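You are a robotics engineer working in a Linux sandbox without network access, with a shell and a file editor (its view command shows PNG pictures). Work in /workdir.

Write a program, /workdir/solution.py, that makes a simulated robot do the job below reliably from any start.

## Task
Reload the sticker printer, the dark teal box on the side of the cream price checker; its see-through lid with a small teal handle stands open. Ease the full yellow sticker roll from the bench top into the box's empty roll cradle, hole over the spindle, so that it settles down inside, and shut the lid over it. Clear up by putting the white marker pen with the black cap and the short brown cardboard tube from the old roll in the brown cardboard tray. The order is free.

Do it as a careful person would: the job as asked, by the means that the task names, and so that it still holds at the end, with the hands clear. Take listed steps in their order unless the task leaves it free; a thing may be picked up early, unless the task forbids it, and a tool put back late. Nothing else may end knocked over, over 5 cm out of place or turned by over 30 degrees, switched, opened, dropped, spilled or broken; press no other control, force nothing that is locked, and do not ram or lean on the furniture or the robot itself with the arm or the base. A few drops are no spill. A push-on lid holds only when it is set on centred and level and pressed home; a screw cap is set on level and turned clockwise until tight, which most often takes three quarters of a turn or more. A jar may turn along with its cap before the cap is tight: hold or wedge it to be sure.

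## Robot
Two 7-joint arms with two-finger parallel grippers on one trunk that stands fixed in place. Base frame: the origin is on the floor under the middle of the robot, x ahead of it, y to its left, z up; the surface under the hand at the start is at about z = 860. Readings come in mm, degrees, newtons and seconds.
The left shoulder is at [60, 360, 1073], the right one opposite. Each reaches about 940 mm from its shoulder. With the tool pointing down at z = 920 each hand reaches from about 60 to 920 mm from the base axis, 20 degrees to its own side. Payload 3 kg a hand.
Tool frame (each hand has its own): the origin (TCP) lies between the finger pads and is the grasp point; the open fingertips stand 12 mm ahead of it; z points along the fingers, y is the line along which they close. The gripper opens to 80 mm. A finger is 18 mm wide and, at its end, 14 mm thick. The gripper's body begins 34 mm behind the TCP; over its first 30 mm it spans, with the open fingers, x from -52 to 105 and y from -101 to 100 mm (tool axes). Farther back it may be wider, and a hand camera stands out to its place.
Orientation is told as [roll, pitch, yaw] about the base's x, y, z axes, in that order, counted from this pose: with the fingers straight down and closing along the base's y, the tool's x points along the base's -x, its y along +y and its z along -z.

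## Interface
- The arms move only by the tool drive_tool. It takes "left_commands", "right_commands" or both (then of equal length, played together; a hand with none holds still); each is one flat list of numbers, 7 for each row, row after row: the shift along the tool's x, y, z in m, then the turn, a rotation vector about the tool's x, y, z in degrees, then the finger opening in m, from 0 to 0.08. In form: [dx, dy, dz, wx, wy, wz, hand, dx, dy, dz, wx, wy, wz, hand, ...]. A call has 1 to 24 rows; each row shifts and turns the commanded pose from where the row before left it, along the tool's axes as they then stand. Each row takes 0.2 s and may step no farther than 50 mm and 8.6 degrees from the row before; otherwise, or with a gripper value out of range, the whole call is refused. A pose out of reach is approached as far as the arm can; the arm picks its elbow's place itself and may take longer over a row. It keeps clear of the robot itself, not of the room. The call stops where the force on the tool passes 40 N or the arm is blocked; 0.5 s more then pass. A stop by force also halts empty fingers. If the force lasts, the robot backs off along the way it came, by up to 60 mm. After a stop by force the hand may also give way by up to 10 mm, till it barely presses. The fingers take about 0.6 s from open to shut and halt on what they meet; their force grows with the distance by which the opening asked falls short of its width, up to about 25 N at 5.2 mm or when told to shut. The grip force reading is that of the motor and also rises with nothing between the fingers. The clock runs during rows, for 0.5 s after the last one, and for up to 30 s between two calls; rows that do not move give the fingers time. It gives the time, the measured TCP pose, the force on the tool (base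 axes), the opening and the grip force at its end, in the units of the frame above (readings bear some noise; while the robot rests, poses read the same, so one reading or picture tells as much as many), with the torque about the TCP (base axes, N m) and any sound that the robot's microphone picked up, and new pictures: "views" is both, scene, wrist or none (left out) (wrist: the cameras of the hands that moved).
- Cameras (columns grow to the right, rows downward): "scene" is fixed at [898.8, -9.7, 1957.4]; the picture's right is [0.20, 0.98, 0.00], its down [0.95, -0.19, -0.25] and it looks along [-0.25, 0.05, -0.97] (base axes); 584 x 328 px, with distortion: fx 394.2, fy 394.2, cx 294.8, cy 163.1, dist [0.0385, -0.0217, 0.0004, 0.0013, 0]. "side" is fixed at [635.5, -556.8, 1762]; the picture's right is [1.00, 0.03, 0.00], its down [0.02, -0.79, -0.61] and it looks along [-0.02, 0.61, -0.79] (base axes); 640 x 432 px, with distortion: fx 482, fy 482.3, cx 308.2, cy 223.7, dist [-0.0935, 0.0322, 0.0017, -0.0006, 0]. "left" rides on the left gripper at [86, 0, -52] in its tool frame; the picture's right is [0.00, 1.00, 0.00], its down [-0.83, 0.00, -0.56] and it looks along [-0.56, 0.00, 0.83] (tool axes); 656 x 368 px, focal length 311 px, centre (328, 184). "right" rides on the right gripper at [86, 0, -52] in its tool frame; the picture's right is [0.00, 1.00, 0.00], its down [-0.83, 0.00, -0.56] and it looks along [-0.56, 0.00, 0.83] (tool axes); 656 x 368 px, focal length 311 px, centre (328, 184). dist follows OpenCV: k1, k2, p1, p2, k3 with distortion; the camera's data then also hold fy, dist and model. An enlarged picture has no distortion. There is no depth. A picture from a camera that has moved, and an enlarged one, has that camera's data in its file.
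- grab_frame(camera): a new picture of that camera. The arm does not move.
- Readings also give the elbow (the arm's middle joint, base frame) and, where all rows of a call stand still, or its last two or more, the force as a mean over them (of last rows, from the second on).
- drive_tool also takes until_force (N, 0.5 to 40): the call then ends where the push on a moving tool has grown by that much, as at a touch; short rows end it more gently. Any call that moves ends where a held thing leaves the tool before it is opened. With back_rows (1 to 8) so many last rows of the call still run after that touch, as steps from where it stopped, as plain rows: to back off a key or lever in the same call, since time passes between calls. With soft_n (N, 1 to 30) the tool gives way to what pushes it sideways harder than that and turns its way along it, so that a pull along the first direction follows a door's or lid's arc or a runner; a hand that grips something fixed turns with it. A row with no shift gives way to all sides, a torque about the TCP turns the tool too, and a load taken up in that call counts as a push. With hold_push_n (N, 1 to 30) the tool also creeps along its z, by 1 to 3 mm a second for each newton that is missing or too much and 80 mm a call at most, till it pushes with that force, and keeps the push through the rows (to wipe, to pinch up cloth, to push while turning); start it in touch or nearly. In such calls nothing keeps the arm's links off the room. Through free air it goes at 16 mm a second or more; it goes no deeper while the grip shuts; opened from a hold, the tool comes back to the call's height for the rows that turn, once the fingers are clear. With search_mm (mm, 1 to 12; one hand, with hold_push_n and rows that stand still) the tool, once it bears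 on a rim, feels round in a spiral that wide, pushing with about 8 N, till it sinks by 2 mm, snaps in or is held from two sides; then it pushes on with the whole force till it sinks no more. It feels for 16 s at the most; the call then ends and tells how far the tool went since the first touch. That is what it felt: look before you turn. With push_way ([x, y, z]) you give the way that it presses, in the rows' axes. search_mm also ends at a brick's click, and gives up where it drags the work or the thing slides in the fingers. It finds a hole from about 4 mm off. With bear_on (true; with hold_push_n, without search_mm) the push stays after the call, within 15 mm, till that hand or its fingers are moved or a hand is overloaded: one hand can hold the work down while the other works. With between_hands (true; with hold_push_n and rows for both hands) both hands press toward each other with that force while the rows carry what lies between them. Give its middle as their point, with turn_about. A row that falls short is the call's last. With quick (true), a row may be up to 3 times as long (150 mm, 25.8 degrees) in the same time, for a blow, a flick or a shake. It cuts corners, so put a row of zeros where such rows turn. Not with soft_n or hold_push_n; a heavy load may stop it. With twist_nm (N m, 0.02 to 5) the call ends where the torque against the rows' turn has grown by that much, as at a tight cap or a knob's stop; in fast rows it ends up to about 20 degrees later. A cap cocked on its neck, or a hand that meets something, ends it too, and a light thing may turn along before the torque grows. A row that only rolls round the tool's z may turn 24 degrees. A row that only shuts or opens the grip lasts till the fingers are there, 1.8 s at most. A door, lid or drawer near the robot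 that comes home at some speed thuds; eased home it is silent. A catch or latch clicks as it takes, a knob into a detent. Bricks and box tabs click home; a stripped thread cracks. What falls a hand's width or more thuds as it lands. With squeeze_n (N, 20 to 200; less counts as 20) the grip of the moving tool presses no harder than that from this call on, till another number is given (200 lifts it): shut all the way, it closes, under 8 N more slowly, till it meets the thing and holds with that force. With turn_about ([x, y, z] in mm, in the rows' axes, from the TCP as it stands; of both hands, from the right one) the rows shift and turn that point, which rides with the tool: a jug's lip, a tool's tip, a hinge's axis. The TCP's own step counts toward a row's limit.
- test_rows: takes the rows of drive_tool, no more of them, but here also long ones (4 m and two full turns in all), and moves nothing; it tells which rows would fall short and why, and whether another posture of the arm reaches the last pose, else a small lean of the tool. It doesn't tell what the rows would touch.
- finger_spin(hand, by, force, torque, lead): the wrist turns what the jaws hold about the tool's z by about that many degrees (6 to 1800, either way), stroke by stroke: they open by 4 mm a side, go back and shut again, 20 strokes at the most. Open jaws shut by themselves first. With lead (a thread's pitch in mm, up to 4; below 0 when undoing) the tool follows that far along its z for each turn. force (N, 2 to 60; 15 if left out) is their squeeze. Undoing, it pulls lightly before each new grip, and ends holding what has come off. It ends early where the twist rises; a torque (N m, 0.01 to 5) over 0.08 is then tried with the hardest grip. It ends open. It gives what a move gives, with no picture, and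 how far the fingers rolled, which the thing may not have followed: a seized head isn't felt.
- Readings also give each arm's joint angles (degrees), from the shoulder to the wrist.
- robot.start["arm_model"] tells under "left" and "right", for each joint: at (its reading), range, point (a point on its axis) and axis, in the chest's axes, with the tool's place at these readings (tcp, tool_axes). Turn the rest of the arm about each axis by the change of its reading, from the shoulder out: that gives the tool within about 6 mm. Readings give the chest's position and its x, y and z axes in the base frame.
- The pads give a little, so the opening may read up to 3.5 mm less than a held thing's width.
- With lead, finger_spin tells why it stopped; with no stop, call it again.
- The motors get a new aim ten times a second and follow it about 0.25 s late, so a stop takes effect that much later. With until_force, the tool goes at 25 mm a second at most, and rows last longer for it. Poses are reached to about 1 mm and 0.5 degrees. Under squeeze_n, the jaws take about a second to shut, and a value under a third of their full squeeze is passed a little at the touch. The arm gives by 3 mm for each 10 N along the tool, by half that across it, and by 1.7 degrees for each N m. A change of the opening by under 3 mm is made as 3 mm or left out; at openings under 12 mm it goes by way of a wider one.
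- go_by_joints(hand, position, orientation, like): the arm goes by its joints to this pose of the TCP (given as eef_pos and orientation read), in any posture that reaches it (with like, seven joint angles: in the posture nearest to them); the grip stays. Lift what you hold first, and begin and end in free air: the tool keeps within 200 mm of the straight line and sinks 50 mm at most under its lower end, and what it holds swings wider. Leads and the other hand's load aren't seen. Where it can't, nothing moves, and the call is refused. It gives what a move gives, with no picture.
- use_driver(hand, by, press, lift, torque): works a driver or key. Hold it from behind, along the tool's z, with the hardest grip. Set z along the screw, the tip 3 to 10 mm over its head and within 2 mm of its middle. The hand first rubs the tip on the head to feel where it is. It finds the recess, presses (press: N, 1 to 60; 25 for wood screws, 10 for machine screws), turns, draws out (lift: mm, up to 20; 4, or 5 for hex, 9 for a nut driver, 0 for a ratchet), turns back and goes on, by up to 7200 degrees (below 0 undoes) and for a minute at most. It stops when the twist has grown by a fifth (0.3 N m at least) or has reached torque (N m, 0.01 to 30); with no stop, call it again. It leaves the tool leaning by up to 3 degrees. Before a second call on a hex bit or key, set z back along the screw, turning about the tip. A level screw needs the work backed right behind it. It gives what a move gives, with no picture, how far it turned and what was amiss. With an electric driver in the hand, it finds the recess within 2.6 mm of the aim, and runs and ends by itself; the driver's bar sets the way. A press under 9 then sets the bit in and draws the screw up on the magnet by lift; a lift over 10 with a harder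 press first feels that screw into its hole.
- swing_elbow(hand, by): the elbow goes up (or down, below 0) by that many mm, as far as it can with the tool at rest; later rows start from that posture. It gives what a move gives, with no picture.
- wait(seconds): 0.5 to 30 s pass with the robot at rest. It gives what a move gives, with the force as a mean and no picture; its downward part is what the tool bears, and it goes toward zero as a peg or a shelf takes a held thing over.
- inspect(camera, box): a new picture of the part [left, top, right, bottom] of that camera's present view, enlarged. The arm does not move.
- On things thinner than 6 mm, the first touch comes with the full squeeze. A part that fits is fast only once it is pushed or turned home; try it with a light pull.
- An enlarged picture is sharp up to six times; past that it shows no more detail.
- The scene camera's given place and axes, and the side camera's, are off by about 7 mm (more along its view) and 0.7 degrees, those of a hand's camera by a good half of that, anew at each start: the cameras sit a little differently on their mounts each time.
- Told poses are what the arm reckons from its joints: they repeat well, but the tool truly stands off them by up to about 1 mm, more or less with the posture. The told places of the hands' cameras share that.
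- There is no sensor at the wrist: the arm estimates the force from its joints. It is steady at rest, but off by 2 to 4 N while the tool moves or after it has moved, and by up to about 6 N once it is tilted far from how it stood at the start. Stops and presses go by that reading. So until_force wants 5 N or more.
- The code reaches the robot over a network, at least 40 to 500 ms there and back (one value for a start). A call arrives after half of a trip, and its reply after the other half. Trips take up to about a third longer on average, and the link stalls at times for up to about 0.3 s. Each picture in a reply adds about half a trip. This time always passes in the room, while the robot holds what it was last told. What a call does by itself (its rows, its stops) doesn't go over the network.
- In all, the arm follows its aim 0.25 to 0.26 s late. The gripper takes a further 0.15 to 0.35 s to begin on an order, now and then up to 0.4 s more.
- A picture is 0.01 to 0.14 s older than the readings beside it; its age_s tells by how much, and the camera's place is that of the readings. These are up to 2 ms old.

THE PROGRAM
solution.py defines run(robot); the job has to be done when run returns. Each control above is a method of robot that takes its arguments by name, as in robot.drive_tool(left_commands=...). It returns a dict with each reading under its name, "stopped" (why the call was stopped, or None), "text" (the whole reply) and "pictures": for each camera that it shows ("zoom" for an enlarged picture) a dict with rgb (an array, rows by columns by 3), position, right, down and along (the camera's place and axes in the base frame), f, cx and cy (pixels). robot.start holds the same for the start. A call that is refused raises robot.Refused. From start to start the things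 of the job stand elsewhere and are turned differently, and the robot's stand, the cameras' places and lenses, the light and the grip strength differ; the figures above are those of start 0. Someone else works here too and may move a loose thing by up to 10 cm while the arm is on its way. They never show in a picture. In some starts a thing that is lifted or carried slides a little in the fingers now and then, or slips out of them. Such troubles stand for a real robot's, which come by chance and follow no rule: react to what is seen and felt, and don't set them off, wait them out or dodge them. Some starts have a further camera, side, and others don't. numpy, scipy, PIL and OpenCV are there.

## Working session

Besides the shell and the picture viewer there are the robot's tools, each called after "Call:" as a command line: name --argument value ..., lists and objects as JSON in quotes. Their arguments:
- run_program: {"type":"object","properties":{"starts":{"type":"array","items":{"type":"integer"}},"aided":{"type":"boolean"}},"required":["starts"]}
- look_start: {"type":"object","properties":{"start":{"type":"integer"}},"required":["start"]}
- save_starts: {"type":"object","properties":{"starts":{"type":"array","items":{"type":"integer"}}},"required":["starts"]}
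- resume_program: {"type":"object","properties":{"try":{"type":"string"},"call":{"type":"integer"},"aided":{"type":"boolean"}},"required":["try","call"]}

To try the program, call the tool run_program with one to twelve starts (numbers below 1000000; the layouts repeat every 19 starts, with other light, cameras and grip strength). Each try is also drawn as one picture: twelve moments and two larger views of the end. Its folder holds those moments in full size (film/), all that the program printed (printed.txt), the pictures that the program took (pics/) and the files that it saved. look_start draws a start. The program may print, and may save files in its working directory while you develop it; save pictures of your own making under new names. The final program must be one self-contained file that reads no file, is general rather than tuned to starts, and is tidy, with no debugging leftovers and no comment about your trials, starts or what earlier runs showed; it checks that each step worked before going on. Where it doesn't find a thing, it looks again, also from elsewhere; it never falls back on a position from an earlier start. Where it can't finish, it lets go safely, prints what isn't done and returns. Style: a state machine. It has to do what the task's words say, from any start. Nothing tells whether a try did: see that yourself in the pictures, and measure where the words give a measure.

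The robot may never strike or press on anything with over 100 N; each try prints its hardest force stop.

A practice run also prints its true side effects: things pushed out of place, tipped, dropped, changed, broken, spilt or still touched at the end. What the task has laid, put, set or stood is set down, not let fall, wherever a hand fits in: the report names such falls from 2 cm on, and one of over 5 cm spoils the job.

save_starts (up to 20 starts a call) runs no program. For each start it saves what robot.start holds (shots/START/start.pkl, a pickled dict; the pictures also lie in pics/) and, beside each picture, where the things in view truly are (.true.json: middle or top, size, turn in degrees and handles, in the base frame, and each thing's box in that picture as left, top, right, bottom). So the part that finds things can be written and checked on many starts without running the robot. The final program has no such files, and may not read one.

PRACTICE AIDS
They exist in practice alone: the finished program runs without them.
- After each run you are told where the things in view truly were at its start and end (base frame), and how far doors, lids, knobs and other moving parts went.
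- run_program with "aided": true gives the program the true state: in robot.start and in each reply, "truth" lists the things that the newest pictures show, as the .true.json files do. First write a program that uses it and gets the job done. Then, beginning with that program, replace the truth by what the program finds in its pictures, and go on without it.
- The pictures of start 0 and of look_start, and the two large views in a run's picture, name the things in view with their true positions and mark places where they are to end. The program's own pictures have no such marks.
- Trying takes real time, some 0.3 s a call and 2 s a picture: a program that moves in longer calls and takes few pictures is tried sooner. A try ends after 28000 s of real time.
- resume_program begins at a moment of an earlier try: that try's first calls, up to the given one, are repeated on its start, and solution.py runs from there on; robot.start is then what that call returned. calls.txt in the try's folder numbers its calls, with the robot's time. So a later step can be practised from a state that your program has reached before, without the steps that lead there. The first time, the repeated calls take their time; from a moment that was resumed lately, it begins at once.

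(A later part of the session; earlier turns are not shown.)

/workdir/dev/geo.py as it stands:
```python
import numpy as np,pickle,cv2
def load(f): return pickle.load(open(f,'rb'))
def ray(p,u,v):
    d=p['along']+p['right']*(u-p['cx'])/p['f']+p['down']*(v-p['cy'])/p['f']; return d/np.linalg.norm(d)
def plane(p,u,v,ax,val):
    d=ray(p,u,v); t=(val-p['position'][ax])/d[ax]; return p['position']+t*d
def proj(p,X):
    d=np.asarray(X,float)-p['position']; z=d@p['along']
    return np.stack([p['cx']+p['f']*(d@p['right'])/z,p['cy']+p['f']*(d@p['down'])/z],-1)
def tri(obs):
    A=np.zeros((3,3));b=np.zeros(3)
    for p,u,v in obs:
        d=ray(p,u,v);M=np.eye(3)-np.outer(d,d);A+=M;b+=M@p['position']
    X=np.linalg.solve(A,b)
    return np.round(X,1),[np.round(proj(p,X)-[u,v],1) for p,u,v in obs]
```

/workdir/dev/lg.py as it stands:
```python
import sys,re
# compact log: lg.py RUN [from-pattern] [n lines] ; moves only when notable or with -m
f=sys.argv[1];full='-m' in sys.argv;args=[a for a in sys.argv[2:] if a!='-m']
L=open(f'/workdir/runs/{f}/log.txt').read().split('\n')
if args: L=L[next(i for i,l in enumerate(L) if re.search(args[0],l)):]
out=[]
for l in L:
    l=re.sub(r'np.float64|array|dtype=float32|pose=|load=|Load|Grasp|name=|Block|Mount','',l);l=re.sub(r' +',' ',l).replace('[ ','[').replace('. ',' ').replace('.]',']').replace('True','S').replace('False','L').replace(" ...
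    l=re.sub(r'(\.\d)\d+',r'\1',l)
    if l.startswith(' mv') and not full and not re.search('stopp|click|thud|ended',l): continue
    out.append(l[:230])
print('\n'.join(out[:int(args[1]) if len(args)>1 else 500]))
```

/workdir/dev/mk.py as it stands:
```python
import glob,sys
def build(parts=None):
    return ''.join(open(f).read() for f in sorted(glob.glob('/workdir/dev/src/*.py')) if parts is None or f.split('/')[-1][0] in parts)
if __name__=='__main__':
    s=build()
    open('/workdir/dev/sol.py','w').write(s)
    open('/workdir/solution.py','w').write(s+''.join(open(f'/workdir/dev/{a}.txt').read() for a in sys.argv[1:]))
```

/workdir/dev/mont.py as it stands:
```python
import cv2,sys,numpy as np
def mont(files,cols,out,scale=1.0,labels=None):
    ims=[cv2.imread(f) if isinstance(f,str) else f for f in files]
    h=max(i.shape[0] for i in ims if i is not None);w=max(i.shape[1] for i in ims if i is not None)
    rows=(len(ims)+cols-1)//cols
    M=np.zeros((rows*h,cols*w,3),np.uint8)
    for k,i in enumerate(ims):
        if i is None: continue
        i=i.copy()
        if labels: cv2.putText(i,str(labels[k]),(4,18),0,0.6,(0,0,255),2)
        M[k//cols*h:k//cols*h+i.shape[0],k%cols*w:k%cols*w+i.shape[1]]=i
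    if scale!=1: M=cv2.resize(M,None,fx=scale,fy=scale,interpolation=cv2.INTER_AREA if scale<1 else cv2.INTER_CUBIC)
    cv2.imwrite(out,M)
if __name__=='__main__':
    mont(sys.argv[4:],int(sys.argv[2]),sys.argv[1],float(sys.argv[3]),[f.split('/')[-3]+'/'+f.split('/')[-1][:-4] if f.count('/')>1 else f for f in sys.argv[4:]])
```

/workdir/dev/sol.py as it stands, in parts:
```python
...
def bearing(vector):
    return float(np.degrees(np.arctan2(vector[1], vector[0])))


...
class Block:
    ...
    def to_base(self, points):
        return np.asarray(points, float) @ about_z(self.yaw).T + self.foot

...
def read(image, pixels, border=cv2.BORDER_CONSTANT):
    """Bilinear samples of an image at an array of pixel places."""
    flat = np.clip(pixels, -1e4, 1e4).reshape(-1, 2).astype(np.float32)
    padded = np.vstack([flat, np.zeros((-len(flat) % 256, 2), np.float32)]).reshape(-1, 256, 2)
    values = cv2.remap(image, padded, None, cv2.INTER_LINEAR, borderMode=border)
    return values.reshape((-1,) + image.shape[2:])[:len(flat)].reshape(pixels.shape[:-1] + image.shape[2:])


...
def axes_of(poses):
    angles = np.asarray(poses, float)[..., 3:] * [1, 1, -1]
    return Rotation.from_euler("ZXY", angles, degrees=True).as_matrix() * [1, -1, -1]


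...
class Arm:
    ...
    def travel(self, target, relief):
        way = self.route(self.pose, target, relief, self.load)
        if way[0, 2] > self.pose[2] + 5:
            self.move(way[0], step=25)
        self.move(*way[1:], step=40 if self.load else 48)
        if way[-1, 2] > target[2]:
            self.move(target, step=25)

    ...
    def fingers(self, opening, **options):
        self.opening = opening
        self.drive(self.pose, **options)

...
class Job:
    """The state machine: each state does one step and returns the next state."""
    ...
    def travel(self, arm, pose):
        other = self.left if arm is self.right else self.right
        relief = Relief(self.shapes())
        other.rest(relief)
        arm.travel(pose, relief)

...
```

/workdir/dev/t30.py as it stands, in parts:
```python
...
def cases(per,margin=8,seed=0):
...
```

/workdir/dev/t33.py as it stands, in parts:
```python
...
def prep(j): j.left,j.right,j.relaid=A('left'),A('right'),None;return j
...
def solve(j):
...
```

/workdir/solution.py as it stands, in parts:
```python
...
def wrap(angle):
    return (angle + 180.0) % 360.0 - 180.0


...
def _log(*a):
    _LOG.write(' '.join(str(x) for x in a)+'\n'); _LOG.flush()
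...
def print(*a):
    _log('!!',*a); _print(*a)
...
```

Call:
run_program --starts '[113,10,115]' --aided true

```text
start 113: the program ran to its end; ended at 161 s after 91 calls; force stops 0; side effects: none; picture: runs/023_start113/film.png
truly, at the start (base frame, mm): sticker roll middle [686.0, 178.0, 882.0], turned -128.0 degrees; sticker roll bay top [667.0, -224.0, 905.0], turned 180.0 degrees; sticker roll lid middle [667.0, -288.0, 1013.0], turned to 105.0 degrees (shut 0.0, open 105.0); marker pen middle [944.0, 317.0, 869.0], turned -6.0 degrees; cardboard delivery tray middle [900.0, 150.0, 887.0], turned 180.0 degrees; empty roll core middle [844.0, 323.0, 882.0], turned 19.0 degrees; green tea price tag middle [650.0, -542.0, 1105.0], turned 180.0 degrees; print button middle [737.0, -217.0, 1011.0], slid to -0.0 (shut 0.0, open 3.0); power button middle [793.0, -217.0, 1011.0], slid to -0.0 (shut 0.0, open 3.0); battery pack middle [604.0, -220.0, 897.0], turned 180.0 degrees; green tea bottle middle [747.0, -612.0, 1203.0], turned 170.0 degrees; green tea bottle middle [811.0, -609.0, 1203.0], turned 155.0 degrees; sponge middle [610.0, 10.0, 876.0]; grape tea bottle middle [562.0, -596.0, 971.0], turned 170.0 degrees; grape tea bottle middle [494.0, -598.0, 971.0], turned -172.0 degrees; grape tea bottle middle [630.0, -600.0, 971.0], turned 180.0 degrees
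truly, at the end (base frame, mm): sticker roll middle [686.0, 178.0, 882.0], turned -128.0 degrees; sticker roll bay top [667.0, -224.0, 905.0], turned 180.0 degrees; sticker roll lid middle [667.0, -288.0, 1013.0], turned to 105.0 degrees (shut 0.0, open 105.0); marker pen middle [900.0, 170.0, 874.0], turned 0.0 degrees; cardboard delivery tray middle [900.0, 150.0, 887.0], turned 180.0 degrees; empty roll core middle [748.0, 300.0, 882.0], turned 20.0 degrees; print button middle [737.0, -217.0, 1011.0], slid to -0.0 (shut 0.0, open 3.0); power button middle [793.0, -217.0, 1011.0], slid to -0.0 (shut 0.0, open 3.0); battery pack middle [604.0, -220.0, 897.0], turned 180.0 degrees; green tea price tag middle [650.0, -542.0, 1105.0], turned 180.0 degrees; sponge middle [610.0, 10.0, 876.0]
truly, parts that move: sticker roll lid turns from 0 (shut) to 105 (open) degrees: 105 at the start, 105 to 105 on the way, 105 at the end; print button slides from 0 (shut) to 3 (open) mm: -0 at the start, -0 to -0 on the way, -0 at the end; power button slides from 0 (shut) to 3 (open) mm: -0 at the start, -0 to -0 on the way, -0 at the end; kitchen scale tare button slides from 0 (shut) to 2 (open) mm: -0 at the start, -0 to -0 on the way, -0 at the end; spares drawer slides from 0 (shut) to 330 (open) mm: 0 at the start, 0 to 0 on the way, 0 at the end; stationery drawer slides from 0 (shut) to 330 (open) mm: 0 at the start, 0 to 0 on the way, 0 at the end
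approach: the tube is no longer where it was
take: the pen slipped out of the fingers
Not done: the roll isn't in the cradle; the lid isn't shut; the tube isn't in the tray

start 10: the program ran to its end; ended at 119 s after 65 calls; force stops 0; side effects: none; picture: runs/023_start10/film.png
truly, at the start (base frame, mm): sticker roll middle [768.0, 16.0, 882.0], turned -151.0 degrees; sticker roll bay top [718.0, -274.0, 905.0], turned -180.0 degrees; sticker roll lid middle [717.0, -338.0, 1013.0], turned to 105.0 degrees (shut 0.0, open 105.0); marker pen middle [961.0, 272.0, 869.0], turned 160.0 degrees; cardboard delivery tray middle [950.0, 100.0, 887.0], turned -180.0 degrees; empty roll core middle [652.0, 218.0, 882.0], turned 54.0 degrees; print button middle [787.0, -267.0, 1011.0], slid to -0.0 (shut 0.0, open 3.0); battery pack middle [655.0, -270.0, 897.0], turned -180.0 degrees; power button middle [843.0, -267.0, 1011.0], slid to -0.0 (shut 0.0, open 3.0); green tea price tag middle [700.0, -592.0, 1105.0], turned -180.0 degrees; green tea bottle middle [541.0, -656.0, 1203.0], turned -166.0 degrees; bottle cap middle [541.0, -656.0, 1272.0], turned -166.0 degrees; green tea bottle middle [605.0, -662.0, 1203.0], turned 165.0 degrees; bottle cap middle [605.0, -662.0, 1272.0], turned 165.0 degrees; green tea bottle middle [669.0, -659.0, 1203.0], turned -172.0 degrees; bottle cap middle [669.0, -659.0, 1272.0], turned -172.0 degrees
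truly, at the end (base frame, mm): sticker roll middle [768.0, 16.0, 882.0], turned -151.0 degrees; sticker roll bay top [718.0, -274.0, 905.0], turned -180.0 degrees; sticker roll lid middle [717.0, -338.0, 1013.0], turned to 105.0 degrees (shut 0.0, open 105.0); marker pen middle [931.0, 121.0, 873.0], turned 179.0 degrees; cardboard delivery tray middle [950.0, 100.0, 887.0], turned 180.0 degrees; empty roll core middle [652.0, 218.0, 882.0], turned 54.0 degrees; print button middle [787.0, -267.0, 1011.0], slid to -0.0 (shut 0.0, open 3.0); battery pack middle [655.0, -270.0, 897.0], turned -180.0 degrees; power button middle [843.0, -267.0, 1011.0], slid to -0.0 (shut 0.0, open 3.0); sponge middle [660.0, -40.0, 876.0]
truly, parts that move: sticker roll lid turns from 0 (shut) to 105 (open) degrees: 105 at the start, 105 to 105 on the way, 105 at the end; print button slides from 0 (shut) to 3 (open) mm: -0 at the start, -0 to -0 on the way, -0 at the end; power button slides from 0 (shut) to 3 (open) mm: -0 at the start, -0 to -0 on the way, -0 at the end; spares drawer slides from 0 (shut) to 330 (open) mm: 0 at the start, 0 to 0 on the way, 0 at the end; kitchen scale tare button slides from 0 (shut) to 2 (open) mm: -0 at the start, -0 to -0 on the way, -0 at the end; stationery drawer slides from 0 (shut) to 330 (open) mm: 0 at the start, 0 to 0 on the way, 0 at the end
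approach: the pen is no longer where it was
Not done: the roll isn't in the cradle; the lid isn't shut; the tube isn't in the tray

start 115: the program ran to its end; ended at 101 s after 57 calls; force stops 0; side effects: none; picture: runs/023_start115/film.png
truly, at the start (base frame, mm): sticker roll middle [755.0, 167.0, 882.0], turned 139.0 degrees; sticker roll bay top [717.0, -224.0, 905.0], turned 180.0 degrees; sticker roll lid middle [717.0, -288.0, 1013.0], turned to 105.0 degrees (shut 0.0, open 105.0); marker pen middle [830.0, 292.0, 869.0], turned 8.0 degrees; cardboard delivery tray middle [950.0, 150.0, 887.0], turned 180.0 degrees; empty roll core middle [811.0, 95.0, 882.0], turned -51.0 degrees; battery pack middle [654.0, -220.0, 897.0], turned 180.0 degrees; print button middle [787.0, -217.0, 1011.0], slid to -0.0 (shut 0.0, open 3.0); sponge middle [660.0, 10.0, 876.0]; power button middle [843.0, -217.0, 1011.0], slid to -0.0 (shut 0.0, open 3.0); green tea price tag middle [700.0, -542.0, 1105.0], turned 180.0 degrees; green tea bottle middle [541.0, -606.0, 1203.0], turned -166.0 degrees; bottle cap middle [541.0, -606.0, 1272.0], turned -166.0 degrees; green tea bottle middle [605.0, -612.0, 1203.0], turned 165.0 degrees; green tea bottle middle [380.0, -607.0, 1203.0], turned -164.0 degrees; bottle cap middle [605.0, -612.0, 1272.0], turned 165.0 degrees
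truly, at the end (base frame, mm): sticker roll middle [755.0, 167.0, 882.0], turned 139.0 degrees; sticker roll bay top [717.0, -224.0, 905.0], turned 180.0 degrees; sticker roll lid middle [717.0, -288.0, 1013.0], turned to 105.0 degrees (shut 0.0, open 105.0); marker pen middle [927.0, 173.0, 873.0], turned 0.0 degrees; cardboard delivery tray middle [950.0, 150.0, 887.0], turned 180.0 degrees; empty roll core middle [811.0, 95.0, 882.0], turned -51.0 degrees; print button middle [787.0, -217.0, 1011.0], slid to -0.0 (shut 0.0, open 3.0); battery pack middle [654.0, -220.0, 897.0], turned 180.0 degrees; power button middle [843.0, -217.0, 1011.0], slid to -0.0 (shut 0.0, open 3.0); green tea price tag middle [700.0, -542.0, 1105.0], turned 180.0 degrees; sponge middle [660.0, 10.0, 876.0]; green tea bottle middle [541.0, -606.0, 1203.0], turned -166.0 degrees; bottle cap middle [541.0, -606.0, 1272.0], turned -166.0 degrees; green tea bottle middle [605.0, -612.0, 1203.0], turned 165.0 degrees; bottle cap middle [605.0, -612.0, 1272.0], turned 165.0 degrees; green tea bottle middle [669.0, -609.0, 1203.0], turned -172.0 degrees
truly, parts that move: sticker roll lid turns from 0 (shut) to 105 (open) degrees: 105 at the start, 105 to 105 on the way, 105 at the end; print button slides from 0 (shut) to 3 (open) mm: -0 at the start, -0 to -0 on the way, -0 at the end; power button slides from 0 (shut) to 3 (open) mm: -0 at the start, -0 to -0 on the way, -0 at the end; kitchen scale tare button slides from 0 (shut) to 2 (open) mm: -0 at the start, -0 to -0 on the way, -0 at the end; spares drawer slides from 0 (shut) to 330 (open) mm: 0 at the start, 0 to 0 on the way, 0 at the end; stationery drawer slides from 0 (shut) to 330 (open) mm: 0 at the start, 0 to 0 on the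 way, 0 at the end
approach: the pen is no longer where it was
Not done: the roll isn't in the cradle; the lid isn't shut; the tube isn't in the tray
```

```bash
cd /workdir/dev && for s in 113 10 115; do echo "== $s"; python3 lg.py 023_start$s "STATE choose" 900 | grep -v "^ pic\|STATE" | sed 's/know {.*pen:/pen/; s/tray (.*//; s/ E .*\]//; s/, (pen.*cost/ cost/' | cut -c1-150 | uniq | head -30; done
```

```text
== 113
 pen ([945.3, 316.1, 869.0], 354, L)} 
 plan left 
 pen ([945.3, 316.1, 869.0], 354, L)} 
!! approach: the tube is no longer where it was
 pen ([945.8, 316.5, 869.0], 354, L)} 
 plan left drag Drag(([905.3, 322.6, 884.7, -16.5, -8 , 25 ]), opening=30.0, shift=([-77.8, -18.7, 0 , 0 , 0 , 0 ]))
 pen ([945.5, 317.1, 869.0], 355, L)} 
 mv l t 68.1 [827.2 303.5 886.2 -16.1 -8 24.9] err [72 17.4 5 -0.1 -0.1 0.5] gap 0.0 G 24.8 F [-2.7, -0.6, 3.8] stopped in row 2 (left hand): the held
 expect Item(pen, centre=([939.7, 315.8, 869 ]), yaw=(354.5), standing=L)
 pen ([939.9, 308.5, 869.0], 350, L)} 
 plan left drag Drag(([919.5, 313.5, 884.7, -19.6, -8 , 25 ]), opening=30.0, shift=([-78.7, -14.4, 0 , 0 , 0 , 0 ]))
 pen ([940.8, 309.4, 869.0], 350, L)} 
 mv l t 89.4 [920.4 314.4 884.7 -19.6 -8 25 ] err [0.9 -0 6.6 0.1 0.4 0.5] gap 0.0 G 24.2 F [-0.8, 1.1, 1.2] stopped in row 1 (left hand): the held th
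 expect Item(pen, centre=([862.1, 295 , 869 ]), yaw=(350.3), standing=L)
 pen ([869.7, 299.6, 869.0], 347, L)} 
 pen ([869.6, 298.7, 869.0], 347, L)} 
 plan left 
 pen ([869.9, 299.7, 869.0], 347, L)} 
!! take: the pen slipped out of the fingers
 mv l t 116.8 [819.2 311.3 952.7 -22.9 -4 25 ] err [-0.2 -0.1 -49.5 -0 -0.1 0.1] gap 0.0 G 21.5 F [-0.4, 0.2, -1.0] stopped in row 1 (left hand): the 
 pen ([862.5, 290.2, 869.0], 336, L)} 
 pen ([861.6, 288.3, 869.0], 336, L)} 
 plan left 
 pen ([861.8, 289.5, 869.0], 337, L)} 
 pen None} 
 pen ([902.7, 169.5, 872.0], 0, L)} 
 pen ([901.5, 169.0, 872.0], 0, L)} 
!! Not done: the roll isnt in the cradle; the lid isnt shut; the tube isnt in the tray

== 10
 pen ([959.4, 273.1, 869.0], 161, L)} 
 plan left drag Drag(([934.8, 281.7, 885.3, -19.3, 0 , 45 ]), opening=30.0, shift=([-80 , -0.9, 0 , 0 , 0 , 0 ]))
 pen None} 
!! approach: the pen is no longer where it was
 pen ([900.1, 207.2, 869.0], 177, L)} 
 pen ([897.9, 205.5, 869.0], 176, L)} 
 plan left drag Drag(([844.7, 214 , 884.3, -13.6, -20 , 35 ]), opening=30.0, shift=([-79.8, 5 , 0 , 0 , 0 , 0 ]))
 pen ([897.6, 206.1, 869.0], 177, L)} 
 expect Item(pen, centre=([817.8, 211.1, 869 ]), yaw=(176.7), standing=L)
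 pen ([819.3, 208.3, 869.0], 173, L)} 
 plan left 
 pen ([818.6, 209.4, 869.0], 173, L)} 
 pen None} 
 pen ([930.0, 124.2, 872.0], 180, L)} 
 pen ([930.1, 124.0, 872.0], 179, L)} 
!! Not done: the roll isnt in the cradle; the lid isnt shut; the tube isnt in the tray

== 115
 pen ([830.8, 294.2, 869.0], 8, L)} 
 plan left drag Drag(([835.7, 294.1, 884.4, -1.8, 0 , 20 ]), opening=30.0, shift=([-76., -25., 0., 0., 0., 0]))
 pen ([742.6, 322.3, 869.0], 8, L)} 
!! approach: the pen is no longer where it was
 pen ([745.3, 321.2, 869.0], 9, L)} 
 plan left drag Drag(([749 , 321.8, 884.8, 9.3, 0 , 25 ]), opening=30.0, shift=([-69.8, -39.1, 0 , 0 , 0 , 0 ]))
 pen ([746.4, 321.8, 869.0], 9, L)} 
 expect Item(pen, centre=([676.6, 282.6, 869 ]), yaw=(8.5), standing=L)
 pen ([673.9, 283.3, 869.0], 370, L)} 
 plan left 
 pen ([675.7, 283.6, 869.0], 370, L)} 
 pen None} 
 pen ([931.0, 174.9, 872.0], 0, L)} 
 pen ([928.3, 176.8, 872.0], -1, L)} 
!! Not done: the roll isnt in the cradle; the lid isnt shut; the tube isnt in the tray
```

```bash
cd /workdir/dev && python3 mk.py && cp ../solution.py good_023.py && cat > t34.py <<'E'
from t33 import *
for s,j in cases(4,margin=12,seed=int(sys.argv[1])):
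    pen=j.items['pen'];t0=time.time();r=solve(prep(j))
    print(s,pen.centre[:2].round(),round(wrap(2*pen.yaw)/2),'|',' > '.join(r),f'{time.time()-t0:.0f}s',flush=True)
E
(python3 t34.py 1 > mc1.txt 2>&1 &) ; timeout 560 python3 t34.py 2 > mc2.txt 2>&1; cat mc1.txt mc2.txt | wc -l; cat mc1.txt mc2.txt | grep -E "NONE|LOOP|drag|bench|fall (1[89]|[234][0-9])|m[024] |Error"
```

```text
152
5 [916. 256.] 4 | NONE 5s
5 [906. 267.] 2 | drag m10 > l tray c16 m10 fall 7 8s
14 [934. 257.] -5 | drag m2 > l tray c66 m2 fall 11 7s
18 [1004.  284.] -18 | l tray c91 m2 fall 7 1s
18 [997. 312.] 14 | NONE 3s
3 [1018.  276.] -16 | NONE 3s
3 [1048.  313.] -2 | NONE 2s
3 [988. 264.] -12 | drag m8 > l tray c37 m10 fall 7 4s
10 [1023.  214.] 1 | NONE 2s
12 [992. 315.] 41 | NONE 2s
12 [996. 295.] 43 | NONE 2s
14 [981. 268.] -11 | l tray c83 m2 fall 6 2s
16 [933. 203.] -1 | NONE 4s
18 [1037.  299.] 0 | NONE 2s
18 [1001.  256.] 1 | NONE 3s
18 [994. 268.] -6 | NONE 3s
```

```bash
cd /workdir/dev && cat > inj3.txt <<'E'

# ---- practice only: let the pen fall over the tray's rim
_sd=Job.set_down;_F=[]
_K={int(round(x)):k for k,x in enumerate(_XS)} if False else None
def set_down(self):
    if self.name=='pen' and not _F:
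        _F.append(1);arm=self.arm;k=_CASE[int(self.robot.start['left_eef_pos'][0])]
        x,y,yaw=k
        pose=self.grasp.pose.copy();ax=axes_of(pose)@arm.load.axis
        pose[3]+=wrap(2*(yaw-bearing(ax)))/2
        pose[:3]=self.tray.to_base([x,y,85])-axes_of(pose)@arm.load.centre
        self.travel(arm,pose);o=arm.opening;arm.fingers(60);arm.fingers(o);_log('INJECTED drop',k)
        r=self.robot.grab_frame(camera='scene');_log('TRUTH',[t for t in r['truth']['things'] if 'pen' in t['name']] if isinstance(r['truth'],dict) else [t for t in r['truth'] if 'pen' in t['name']])
    return _sd(self)
Job.set_down=set_down
_ch=Job.choose
def choose(self):
    return None if 'pen' in self.done or self.tries['pen']>=4 else _ch(self)
Job.choose=choose
E
python3 - <<'E'
import pickle
c={0:(-95,20,0),4:(-125,20,10),13:(-40,85,-35),5:(-40,65,-20)}
d={int(pickle.load(open(f'/workdir/shots/{s}/start.pkl','rb'))['left_eef_pos'][0]):v for s,v in c.items()}
s=open('inj3.txt').read().replace("_K={int(round(x)):k for k,x in enumerate(_XS)} if False else None",f"_CASE={d}")
open('inj3.txt','w').write(s);print(d)
E
python3 mk.py dbg inj3
```

```text
{600: (-95, 20, 0), 514: (-125, 20, 10), 526: (-40, 85, -35), 552: (-40, 65, -20)}
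```

Call:
run_program --starts '[0,4,13,5]' --aided true

```text
start 0: the program ran to its end; ended at 71 s after 41 calls; force stops 0; side effects: none; picture: runs/024_start0/film.png
truly, at the start (base frame, mm): sticker roll middle [741.0, 93.0, 882.0], turned 124.0 degrees; sticker roll bay top [667.0, -224.0, 905.0], turned 180.0 degrees; sticker roll lid middle [667.0, -288.0, 1013.0], turned to 105.0 degrees (shut 0.0, open 105.0); marker pen middle [874.0, 314.0, 869.0], turned -33.0 degrees; cardboard delivery tray middle [900.0, 150.0, 887.0], turned 180.0 degrees; empty roll core middle [677.0, 281.0, 882.0], turned -95.0 degrees; print button middle [737.0, -217.0, 1011.0], slid to -0.0 (shut 0.0, open 3.0); power button middle [793.0, -217.0, 1011.0], slid to -0.0 (shut 0.0, open 3.0); battery pack middle [604.0, -220.0, 897.0], turned 180.0 degrees; green tea price tag middle [650.0, -542.0, 1105.0], turned 180.0 degrees; green tea bottle middle [491.0, -606.0, 1203.0], turned -166.0 degrees; green tea bottle middle [555.0, -612.0, 1203.0], turned 165.0 degrees; green tea bottle middle [619.0, -609.0, 1203.0], turned -172.0 degrees; green tea bottle middle [683.0, -606.0, 1203.0], turned 148.0 degrees; green tea bottle middle [747.0, -612.0, 1203.0], turned 170.0 degrees; green tea price tag middle [280.0, -542.0, 1105.0], turned 180.0 degrees
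truly, at the end (base frame, mm): sticker roll middle [741.0, 93.0, 882.0], turned 124.0 degrees; sticker roll bay top [667.0, -224.0, 905.0], turned 180.0 degrees; sticker roll lid middle [667.0, -288.0, 1013.0], turned to 105.0 degrees (shut 0.0, open 105.0); marker pen middle [936.0, 171.0, 873.0], turned 0.0 degrees; cardboard delivery tray middle [903.0, 150.0, 887.0], turned 180.0 degrees; empty roll core middle [677.0, 281.0, 882.0], turned -95.0 degrees; print button middle [737.0, -217.0, 1011.0], slid to -0.0 (shut 0.0, open 3.0); power button middle [793.0, -217.0, 1011.0], slid to -0.0 (shut 0.0, open 3.0); battery pack middle [604.0, -220.0, 897.0], turned 180.0 degrees; green tea price tag middle [650.0, -542.0, 1105.0], turned 180.0 degrees; sponge middle [610.0, 10.0, 876.0]; green tea bottle middle [491.0, -606.0, 1203.0], turned -166.0 degrees; green tea bottle middle [555.0, -612.0, 1203.0], turned 165.0 degrees; green tea bottle middle [619.0, -609.0, 1203.0], turned -172.0 degrees
truly, parts that move: sticker roll lid turns from 0 (shut) to 105 (open) degrees: 105 at the start, 105 to 105 on the way, 105 at the end; print button slides from 0 (shut) to 3 (open) mm: -0 at the start, -0 to -0 on the way, -0 at the end; power button slides from 0 (shut) to 3 (open) mm: -0 at the start, -0 to -0 on the way, -0 at the end; kitchen scale tare button slides from 0 (shut) to 2 (open) mm: -0 at the start, -0 to -0 on the way, -0 at the end; spares drawer slides from 0 (shut) to 330 (open) mm: 0 at the start, 0 to 0 on the way, 0 at the end; stationery drawer slides from 0 (shut) to 330 (open) mm: 0 at the start, 0 to 0 on the way, 0 at the end
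Not done: the roll isn't in the cradle; the lid isn't shut; the tube isn't in the tray

start 4: the program ran to its end; ended at 112 s after 66 calls; force stops 0; side effects: none; picture: runs/024_start4/film.png
truly, at the start (base frame, mm): sticker roll middle [616.0, 147.0, 882.0], turned 6.0 degrees; sticker roll bay top [667.0, -224.0, 905.0], turned 180.0 degrees; sticker roll lid middle [667.0, -288.0, 1013.0], turned to 105.0 degrees (shut 0.0, open 105.0); marker pen middle [829.0, 302.0, 869.0], turned 9.0 degrees; cardboard delivery tray middle [900.0, 150.0, 887.0], turned 180.0 degrees; empty roll core middle [631.0, 253.0, 882.0], turned 13.0 degrees; print button middle [737.0, -217.0, 1011.0], slid to -0.0 (shut 0.0, open 3.0); battery pack middle [604.0, -220.0, 897.0], turned 180.0 degrees; green tea price tag middle [650.0, -542.0, 1105.0], turned 180.0 degrees; power button middle [793.0, -217.0, 1011.0], slid to -0.0 (shut 0.0, open 3.0); green tea bottle middle [491.0, -606.0, 1203.0], turned -166.0 degrees; bottle cap middle [491.0, -606.0, 1272.0], turned -166.0 degrees; green tea bottle middle [555.0, -612.0, 1203.0], turned 165.0 degrees; bottle cap middle [555.0, -612.0, 1272.0], turned 165.0 degrees; green tea bottle middle [619.0, -609.0, 1203.0], turned -172.0 degrees; bottle cap middle [619.0, -609.0, 1272.0], turned -172.0 degrees
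truly, at the end (base frame, mm): sticker roll middle [616.0, 147.0, 882.0], turned 6.0 degrees; sticker roll bay top [667.0, -224.0, 905.0], turned 180.0 degrees; sticker roll lid middle [667.0, -288.0, 1013.0], turned to 105.0 degrees (shut 0.0, open 105.0); marker pen middle [884.0, 175.0, 872.0], turned -1.0 degrees; cardboard delivery tray middle [900.0, 150.0, 887.0], turned 180.0 degrees; empty roll core middle [631.0, 253.0, 882.0], turned 13.0 degrees; print button middle [737.0, -217.0, 1011.0], slid to -0.0 (shut 0.0, open 3.0); power button middle [793.0, -217.0, 1011.0], slid to -0.0 (shut 0.0, open 3.0); battery pack middle [604.0, -220.0, 897.0], turned 180.0 degrees; green tea price tag middle [650.0, -542.0, 1105.0], turned 180.0 degrees; sponge middle [610.0, 10.0, 876.0]; green tea bottle middle [491.0, -606.0, 1203.0], turned -166.0 degrees; bottle cap middle [491.0, -606.0, 1272.0], turned -166.0 degrees; green tea bottle middle [555.0, -612.0, 1203.0], turned 165.0 degrees; bottle cap middle [555.0, -612.0, 1272.0], turned 165.0 degrees; green tea bottle middle [619.0, -609.0, 1203.0], turned -172.0 degrees
truly, parts that move: sticker roll lid turns from 0 (shut) to 105 (open) degrees: 105 at the start, 105 to 105 on the way, 105 at the end; print button slides from 0 (shut) to 3 (open) mm: -0 at the start, -0 to -0 on the way, -0 at the end; power button slides from 0 (shut) to 3 (open) mm: -0 at the start, -0 to -0 on the way, -0 at the end; kitchen scale tare button slides from 0 (shut) to 2 (open) mm: -0 at the start, -0 to -0 on the way, -0 at the end; spares drawer slides from 0 (shut) to 330 (open) mm: 0 at the start, 0 to 0 on the way, 0 at the end; stationery drawer slides from 0 (shut) to 330 (open) mm: 0 at the start, 0 to 0 on the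 way, 0 at the end
approach: the pen is no longer where it was
set_down: the pen slipped out of the fingers
Not done: the roll isn't in the cradle; the lid isn't shut; the tube isn't in the tray

start 13: the program ran to its end; ended at 99 s after 61 calls; force stops 0; side effects: none; picture: runs/024_start13/film.png
truly, at the start (base frame, mm): sticker roll middle [742.0, 131.0, 882.0], turned 160.0 degrees; sticker roll bay top [668.0, -224.0, 905.0], turned -180.0 degrees; sticker roll lid middle [667.0, -288.0, 1013.0], turned to 105.0 degrees (shut 0.0, open 105.0); marker pen middle [822.0, 289.0, 869.0], turned -27.0 degrees; cardboard delivery tray middle [900.0, 150.0, 887.0], turned -180.0 degrees; empty roll core middle [556.0, 128.0, 882.0], turned 96.0 degrees; print button middle [737.0, -217.0, 1011.0], slid to -0.0 (shut 0.0, open 3.0); green tea price tag middle [650.0, -542.0, 1105.0], turned -180.0 degrees; power button middle [793.0, -217.0, 1011.0], slid to -0.0 (shut 0.0, open 3.0); battery pack middle [605.0, -220.0, 897.0], turned -180.0 degrees; green tea bottle middle [555.0, -612.0, 1203.0], turned 165.0 degrees; green tea bottle middle [619.0, -609.0, 1203.0], turned -172.0 degrees; green tea bottle middle [491.0, -606.0, 1203.0], turned -166.0 degrees; bottle cap middle [555.0, -612.0, 1272.0], turned 165.0 degrees; bottle cap middle [619.0, -609.0, 1272.0], turned -172.0 degrees; green tea bottle middle [683.0, -606.0, 1203.0], turned 148.0 degrees
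truly, at the end (base frame, mm): sticker roll middle [742.0, 131.0, 882.0], turned 160.0 degrees; sticker roll bay top [668.0, -224.0, 905.0], turned -180.0 degrees; sticker roll lid middle [667.0, -288.0, 1013.0], turned to 105.0 degrees (shut 0.0, open 105.0); marker pen middle [894.0, 175.0, 872.0], turned 2.0 degrees; cardboard delivery tray middle [900.0, 149.0, 887.0], turned 180.0 degrees; empty roll core middle [556.0, 128.0, 882.0], turned 96.0 degrees; print button middle [737.0, -217.0, 1011.0], slid to -0.0 (shut 0.0, open 3.0); power button middle [793.0, -217.0, 1011.0], slid to -0.0 (shut 0.0, open 3.0); battery pack middle [605.0, -220.0, 897.0], turned -180.0 degrees; green tea price tag middle [650.0, -542.0, 1105.0], turned -180.0 degrees; sponge middle [610.0, 10.0, 876.0]; green tea bottle middle [491.0, -606.0, 1203.0], turned -166.0 degrees; green tea bottle middle [555.0, -612.0, 1203.0], turned 165.0 degrees; bottle cap middle [555.0, -612.0, 1272.0], turned 165.0 degrees; green tea bottle middle [619.0, -609.0, 1203.0], turned -172.0 degrees; bottle cap middle [619.0, -609.0, 1272.0], turned -172.0 degrees
truly, parts that move: sticker roll lid turns from 0 (shut) to 105 (open) degrees: 105 at the start, 105 to 105 on the way, 105 at the end; print button slides from 0 (shut) to 3 (open) mm: -0 at the start, -0 to -0 on the way, -0 at the end; power button slides from 0 (shut) to 3 (open) mm: -0 at the start, -0 to -0 on the way, -0 at the end; kitchen scale tare button slides from 0 (shut) to 2 (open) mm: -0 at the start, -0 to -0 on the way, -0 at the end; spares drawer slides from 0 (shut) to 330 (open) mm: 0 at the start, 0 to 0 on the way, 0 at the end; stationery drawer slides from 0 (shut) to 330 (open) mm: 0 at the start, 0 to 0 on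 the way, 0 at the end
set_down: the pen slipped out of the fingers
Not done: the roll isn't in the cradle; the lid isn't shut; the tube isn't in the tray

start 5: the program ran to its end; ended at 125 s after 74 calls; force stops 0; side effects: marker was dropped, not set down; marker pen was let fall 7 cm into its place; picture: runs/024_start5/film.png
truly, at the start (base frame, mm): sticker roll middle [641.0, 112.0, 882.0], turned -29.0 degrees; sticker roll bay top [668.0, -224.0, 905.0], turned -180.0 degrees; sticker roll lid middle [667.0, -288.0, 1013.0], turned to 105.0 degrees (shut 0.0, open 105.0); marker pen middle [890.0, 328.0, 869.0], turned 177.0 degrees; cardboard delivery tray middle [900.0, 150.0, 887.0], turned -180.0 degrees; empty roll core middle [728.0, 27.0, 882.0], turned -111.0 degrees; print button middle [737.0, -217.0, 1011.0], slid to -0.0 (shut 0.0, open 3.0); green tea price tag middle [650.0, -542.0, 1105.0], turned -180.0 degrees; power button middle [793.0, -217.0, 1011.0], slid to -0.0 (shut 0.0, open 3.0); battery pack middle [605.0, -220.0, 897.0], turned -180.0 degrees; green tea bottle middle [491.0, -606.0, 1203.0], turned -166.0 degrees; sponge middle [610.0, 10.0, 876.0]; green tea bottle middle [555.0, -612.0, 1203.0], turned 165.0 degrees; green tea bottle middle [619.0, -609.0, 1203.0], turned -172.0 degrees; green tea bottle middle [683.0, -606.0, 1203.0], turned 148.0 degrees; green tea price tag middle [280.0, -542.0, 1105.0], turned -180.0 degrees
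truly, at the end (base frame, mm): sticker roll middle [641.0, 112.0, 882.0], turned -29.0 degrees; sticker roll bay top [668.0, -224.0, 905.0], turned -180.0 degrees; sticker roll lid middle [667.0, -288.0, 1013.0], turned to 105.0 degrees (shut 0.0, open 105.0); marker pen middle [863.0, 192.0, 873.0], turned 165.0 degrees; cardboard delivery tray middle [900.0, 150.0, 887.0], turned -180.0 degrees; empty roll core middle [728.0, 27.0, 882.0], turned -111.0 degrees; print button middle [737.0, -217.0, 1011.0], slid to -0.0 (shut 0.0, open 3.0); power button middle [793.0, -217.0, 1011.0], slid to -0.0 (shut 0.0, open 3.0); battery pack middle [605.0, -220.0, 897.0], turned -180.0 degrees; green tea price tag middle [650.0, -542.0, 1105.0], turned -180.0 degrees; sponge middle [610.0, 10.0, 876.0]; green tea bottle middle [491.0, -606.0, 1203.0], turned -166.0 degrees; green tea bottle middle [555.0, -612.0, 1203.0], turned 165.0 degrees; green tea bottle middle [619.0, -609.0, 1203.0], turned -172.0 degrees
truly, parts that move: sticker roll lid turns from 0 (shut) to 105 (open) degrees: 105 at the start, 105 to 105 on the way, 105 at the end; print button slides from 0 (shut) to 3 (open) mm: -0 at the start, -0 to -0 on the way, -0 at the end; power button slides from 0 (shut) to 3 (open) mm: -0 at the start, -0 to -0 on the way, -0 at the end; kitchen scale tare button slides from 0 (shut) to 2 (open) mm: -0 at the start, -0 to -0 on the way, -0 at the end; spares drawer slides from 0 (shut) to 330 (open) mm: 0 at the start, 0 to 0 on the way, 0 at the end; stationery drawer slides from 0 (shut) to 330 (open) mm: 0 at the start, 0 to 0 on the way, 0 at the end
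take: the pen slipped out of the fingers
approach: the pen is no longer where it was
set_down: the pen slipped out of the fingers
aim: the left arm fell short
Not done: the roll isn't in the cradle; the lid isn't shut; the pen isn't in the tray; the tube isn't in the tray
```

```bash
cd /workdir/dev && for s in 0 4 13 5; do echo "== $s"; python3 lg.py 024_start$s "INJECTED" 900 | grep -v "^ pic\|STATE" | sed 's/know {.*pen:/pen/; s/ sp .*//; s/ E .*\]//; s/, (pen.*cost/ cost/' | cut -c1-170 | uniq | head -14; done; python3 lg.py 024_start5 "slipped" 12 -m | cut -c1-200; python3 lg.py 024_start5 "INJECTED" 900 -m | tail -22 | cut -c1-190
```

```text
== 0
INJECTED drop (-95, 20, 0)
TRUTH [{name: marker pen, centre: [829.0, 168.0, 905.0], size: [135.0, 20.0, 18.0], yaw: 1.0, tilt: 31, foot_top_z: [862.0, 948.0]}]
 pen None} tray (([898.8, 148.3]), 0.4)
 pen ([903.1, 172.2, 872.0], 0, L)} tray (([902.9, 148.6]), -1.1)
 pen ([936.3, 172.7, 872.0], 0, L)} tray (([902.9, 148.6]), -1.1)
!! Not done: the roll isnt in the cradle; the lid isnt shut; the tube isnt in the tray

== 4
INJECTED drop (-125, 20, 10)
TRUTH [{name: marker pen, centre: [719.0, 198.0, 868.0], size: [135.0, 20.0, 18.0], yaw: 35.0, tilt: 162, foot_top_z: [856.0, 881.0]}]
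!! set_down: the pen slipped out of the fingers
 pen ([720.5, 195.9, 869.0], 35, L)} tray (([898.7, 149.8]), 0.0)
 pen ([721.8, 197.2, 869.0], 35, L)} tray (([898.7, 149.8]), 0.0)
 plan left tray (([721.8, 197.2, 877.7, 25.4, 4 , 25 ]), opening=(42.0) cost=(5.4))
 pen ([720.5, 197.1, 869.0], 36, L)} tray (([898.7, 149.8]), 0.0)
 pen None} tray (([898.7, 149.8]), 0.0)
 pen ([884.3, 174.3, 872.0], 0, L)} tray (([901.3, 150 ]), 0.0)
 pen ([885.1, 174.5, 872.0], -1, L)} tray (([901.3, 150 ]), 0.0)
!! Not done: the roll isnt in the cradle; the lid isnt shut; the tube isnt in the tray

== 13
INJECTED drop (-40, 85, -35)
TRUTH [{name: marker pen, centre: [859.0, 249.0, 868.0], size: [135.0, 20.0, 18.0], yaw: -15.0, tilt: 54, foot_top_z: [854.0, 882.0]}]
!! set_down: the pen slipped out of the fingers
 pen None} tray (([897.6, 148.7]), 0.0)
 pen ([859.1, 250.3, 869.0], 345, L)} tray (([899.1, 149.5]), 0.0)
 pen ([858.4, 250.4, 869.0], 345, L)} tray (([899.1, 149.5]), 0.0)
 plan left tray (([800.6, 266.3, 877.7, -15.4, -4 , 40 ]), opening=(28.0) cost=(32.5))
 pen ([859.9, 250.2, 869.0], 344, L)} tray (([899.1, 149.5]), 0.0)
 pen None} tray (([899.1, 149.5]), 0.0)
 pen ([896.7, 173.5, 872.0], 0, L)} tray (([898.8, 148.4]), 0.0)
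 pen ([893.7, 176.9, 872.0], 1, L)} tray (([898.8, 148.4]), 0.0)
!! Not done: the roll isnt in the cradle; the lid isnt shut; the tube isnt in the tray

== 5
INJECTED drop (-40, 65, -20)
TRUTH [{name: marker pen, centre: [863.0, 192.0, 873.0], size: [135.0, 20.0, 18.0], yaw: 165.0, tilt: 144, foot_top_z: [859.0, 887.0]}]
!! set_down: the pen slipped out of the fingers
 pen None} tray (([894.8, 150.6]), 0.0)
 pen None} tray (([896 , 150.3]), -1.5)
 pen ([854.7, -241.1, 869.0], 76, L)} tray (([896 , 150.3]), -1.5)
!! aim: the left arm fell short
!! Not done: the roll isnt in the cradle; the lid isnt shut; the pen isnt in the tray; the tube isnt in the tray

!! take: the pen slipped out of the fingers
STATE recover pen
 mv l t 55.6 [873.1 327.4 952.6 -13.6 -3.9 25.2] err [-0.3 0.4 -0.9 0 -0 -0.1] gap 0.0 G 25.0 F [0.7, -1.2, -1.7] E 377 J [-6, 45, 10, 77, 4, 34, -196] 
 mv l t 57.1 [873.1 327.4 952.6 -13.6 -3.9 25.2] err [-0.2 0.4 -0.8 0 -0 -0.1] gap 80.0 G 0.1 F [0.6, -1.2, -1.6] E 377 J [-6, 45, 10, 77, 4, 34, -196] 
STATE choose pen
STATE search pen
 mv l t 59.5 [657.5 182.6 1058.8 -11.4 0 34 ] err [0 0.5 0.2 0.3 0 0 ] gap 80.0 G 0.0 F [-1.2, -0.1, -0.7] E 334 J [8, 3, 8, 130, -13, 14, -164] 
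 pic 8 l [657.5 183.1 1059 -11.1 0 34 ]
 know {roll: ([637.8, 111.6, 882.0], 0, S), tube: ([725.0, 26.4, 882.0], 0, S), pen: ([883.3, 321.9, 869.0], 167, L)} tray (([894.8, 150.6]), 0.0) sp [606.2 8.6]
STATE aim pen
 mv l t 62.7 [842.1 323.2 1033.8 -1.9 0 34 ] err [0.5 0.5 0.1 -0.1 0.2 -0.1] gap 80.0 G 0.1 F [-2.0, -0.9, -1.4] E 356 J [0, 30, 3, 94, -5, 22, -176] 
 pic 9 l [842.6 323.7 1033.9 -2 0.2 33.9]
STATE search pen
 mv l t 101.7 [657.7 182.6 1108.8 -11.4 0 34 ] err [0.4 0 0.6 0 -0.2 0.1] gap 80.0 G 0.0 F [-1.4, 0.2, -2.0] E 338 J [11, -1, 5, 127, -7, 20, -169] 
 pic 14 l [658.1 182.6 1109.4 -11.3 -0.2 34.1]
 know {roll: ([637.5, 111.6, 882.0], 0, S), tube: ([724.8, 26.4, 882.0], 0, S), pen: None} tray (([894.8, 150.6]), 0.0) sp [606.3 8.4]
 mv l t 104.9 [867.2 228.5 1108.8 -6.4 0 34 ] err [0.4 0.4 -0.4 -0.1 -0.1 -0.3] gap 80.0 G 0.1 F [0.5, -1.5, -1.9] E 327 J [6, 33, 4, 78, -6, 36, -174] 
 pic 15 l [867.6 228.9 1108.4 -6.5 -0.1 33.7]
 know {roll: ([637.5, 111.6, 882.0], 0, S), tube: ([724.8, 26.4, 882.0], 0, S), pen: None} tray (([896 , 150.3]), -1.5) sp [606.3 8.4]
 mv l t 108.4 [688.9 8.5 1108.8 -20.1 0 34 ] err [0 0.8 -0.5 0.1 0.1 0.1] gap 80.0 G 0.1 F [0.6, 1.7, 0.3] E 288 J [23, 15, 7, 106, -15, 26, -159] 
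 pic 16 l [688.9 9.3 1108.3 -20 0.1 34.1]
 know {roll: ([637.8, 112.6, 882.0], 0, S), tube: ([724.9, 26.8, 882.0], 0, S), pen: ([854.7, -241.1, 869.0], 76, L)} tray (([896 , 150.3]), -1.5) sp [605.7 9.6]
STATE aim pen
 mv l t 112.7 [760.5 -179 1078.2 -26 0 34 ] err [-10.2 26.7 3.5 0.7 -0.1 0 ] gap 80.0 G 0.1 F [-2.7, 1.1, -2.5] E 245 J [10, 56, 51, 59, -59, 52, -145] 
 mv l t 113.6 [760.5 -179 1078.2 -26 0 34 ] err [-10.3 27 4.2 0.7 -0.2 0.1] gap 80.0 G 0.1 F [-2.8, 0.8, -2.4] E 245 J [10, 56, 51, 59, -59, 52, -145] 
 mv l t 114.4 [760.5 -179 1078.2 -26 0 34 ] err [-10.3 27 4.2 0.7 -0.2 0.1] gap 80.0 G 0.0 F [-2.8, 0.8, -2.3] E 245 J [10, 56, 51, 59, -59, 52, -145] 
!! aim: the left arm fell short
STATE recover pen
 mv l t 115.9 [750.2 -152 1132.4 -25.3 -0.2 34.1] err [0 0 -36.5 0.1 0 0 ] gap 80.0 G 0.0 F [-3.5, 0.4, -2.5] E 253 J [6, 62, 66, 56, -73, 59, -143] 
 mv l t 119.5 [660 270 1165 -25.2 -0.2 34.1] err [1.3 -0.1 0.8 -0.1 -0 -0 ] gap 80.0 G 0.0 F [-0.3, 1.4, -1.5] E 584 J [-81, 53, 106, 120, -62, 51, -160] 
 mv l t 120.4 [660 270 1165 -25.2 -0.2 34.1] err [-0.2 0.3 0.8 -0 0.1 -0.1] gap 80.0 G 0.1 F [0.7, -0.8, -2.3] E 585 J [-82, 53, 106, 120, -62, 51, -159] 
 mv l t 125.0 [520 360 1220 25 0 15] err [0.1 0.1 0 -0.1 0.2 -0.1] gap 80.0 G 0.0 F [0.4, 0.4, 1.5] E 417 J [26, -28, -19, 127, -18, 68, -142] 
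!! Not done: the roll isnt in the cradle; the lid isnt shut; the pen isnt in the tray; the tube isnt in the tray
```

```bash
cd /workdir/dev && cat show.py | head -20; python3 show.py m1.png 2 1 ../runs/024_start5/p16.pkl ../runs/024_start5/p15.pkl ../runs/024_start0/p08.pkl ../runs/024_start0/p09.pkl; python3 lg.py 024_start0 "INJECTED" 14 -m | cut -c1-170
```

```text
import sys,cv2,numpy as np
from geo import load
from mont import mont
out=sys.argv[1];cols=int(sys.argv[2]);sc=float(sys.argv[3])
fs=sys.argv[4:]
mont([load(f)['rgb'][...,::-1].copy() for f in fs],cols,out,sc,[f.split('/')[-2].split('_')[-1]+'/'+f.split('/')[-1][:-4] for f in fs])
INJECTED drop (-95, 20, 0)
TRUTH [{name: marker pen, centre: [829.0, 168.0, 905.0], size: [135.0, 20.0, 18.0], yaw: 1.0, tilt: 31, foot_top_z: [862.0, 948.0]}]
STATE set_down pen
 mv l t 58.1 [874.7 172.2 940.3 0 0 20 ] err [-0.2 0 -0.5 -0.1 0 0 ] gap 15.7 G 25.1 F [-0.7, 0.2, -1.5] E 312 J [6, 54, 13, 62, -20, 46, -157] 
 pic 8 l [874.5 172.2 939.8 -0.1 0 20 ]
 know {roll: ([740.8, 90.9, 882.0], 0, S), tube: ([676.3, 280.3, 882.0], 0, S), pen: None} tray (([898.8, 148.3]), 0.4) sp [608.2 7.1]
 mv l t 60.9 [874.7 172.2 895.3 0 0 20 ] err [-0.6 -0.2 -0.3 -0.1 0.1 0.1] gap 15.5 G 24.8 F [0.4, -2.0, 1.1] E 310 J [6, 57, 12, 63, -21, 42, -156] 
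 mv l t 62.0 [874.7 172.2 895.3 0 0 20 ] err [-0.7 -0.2 -0.5 -0.1 0.1 0 ] gap 27.5 G 0.0 F [0.4, -2.0, 1.3] E 310 J [6, 57, 12, 62, -21, 42, -156] 
 mv l t 63.4 [874.7 172.2 955.3 0 0 20 ] err [-0.5 0.3 -1.1 -0.1 0.1 0 ] gap 27.5 G 0.1 F [0.6, -2.7, -1.6] E 312 J [5, 53, 14, 62, -20, 48, -157] 
STATE check_tray pen
 mv l t 64.7 [858.3 155.4 1068.8 -9.9 0 34 ] err [-1.4 0.4 -0.8 -0 0.2 0.1] gap 79.9 G 0.2 F [1.5, -2.4, 0.5] E 330 J [1, 37, 18, 79, -23, 33, -162] 
 mv l t 65.5 [858.3 155.4 1068.8 -9.9 0 34 ] err [0.7 -0.3 0.4 -0 0.1 0 ] gap 79.9 G 0.1 F [0.8, -4.3, -0.4] E 330 J [1, 38, 18, 78, -22, 33, -162] 
 pic 9 l [859 155.1 1069.2 -9.9 0.1 34 ]
 know {roll: ([740.8, 90.9, 882.0], 0, S), tube: ([676.3, 280.3, 882.0], 0, S), pen: ([903.1, 172.2, 872.0], 0, L)} tray (([902.9, 148.6]), -1.1) sp [608.2 7.1]
```

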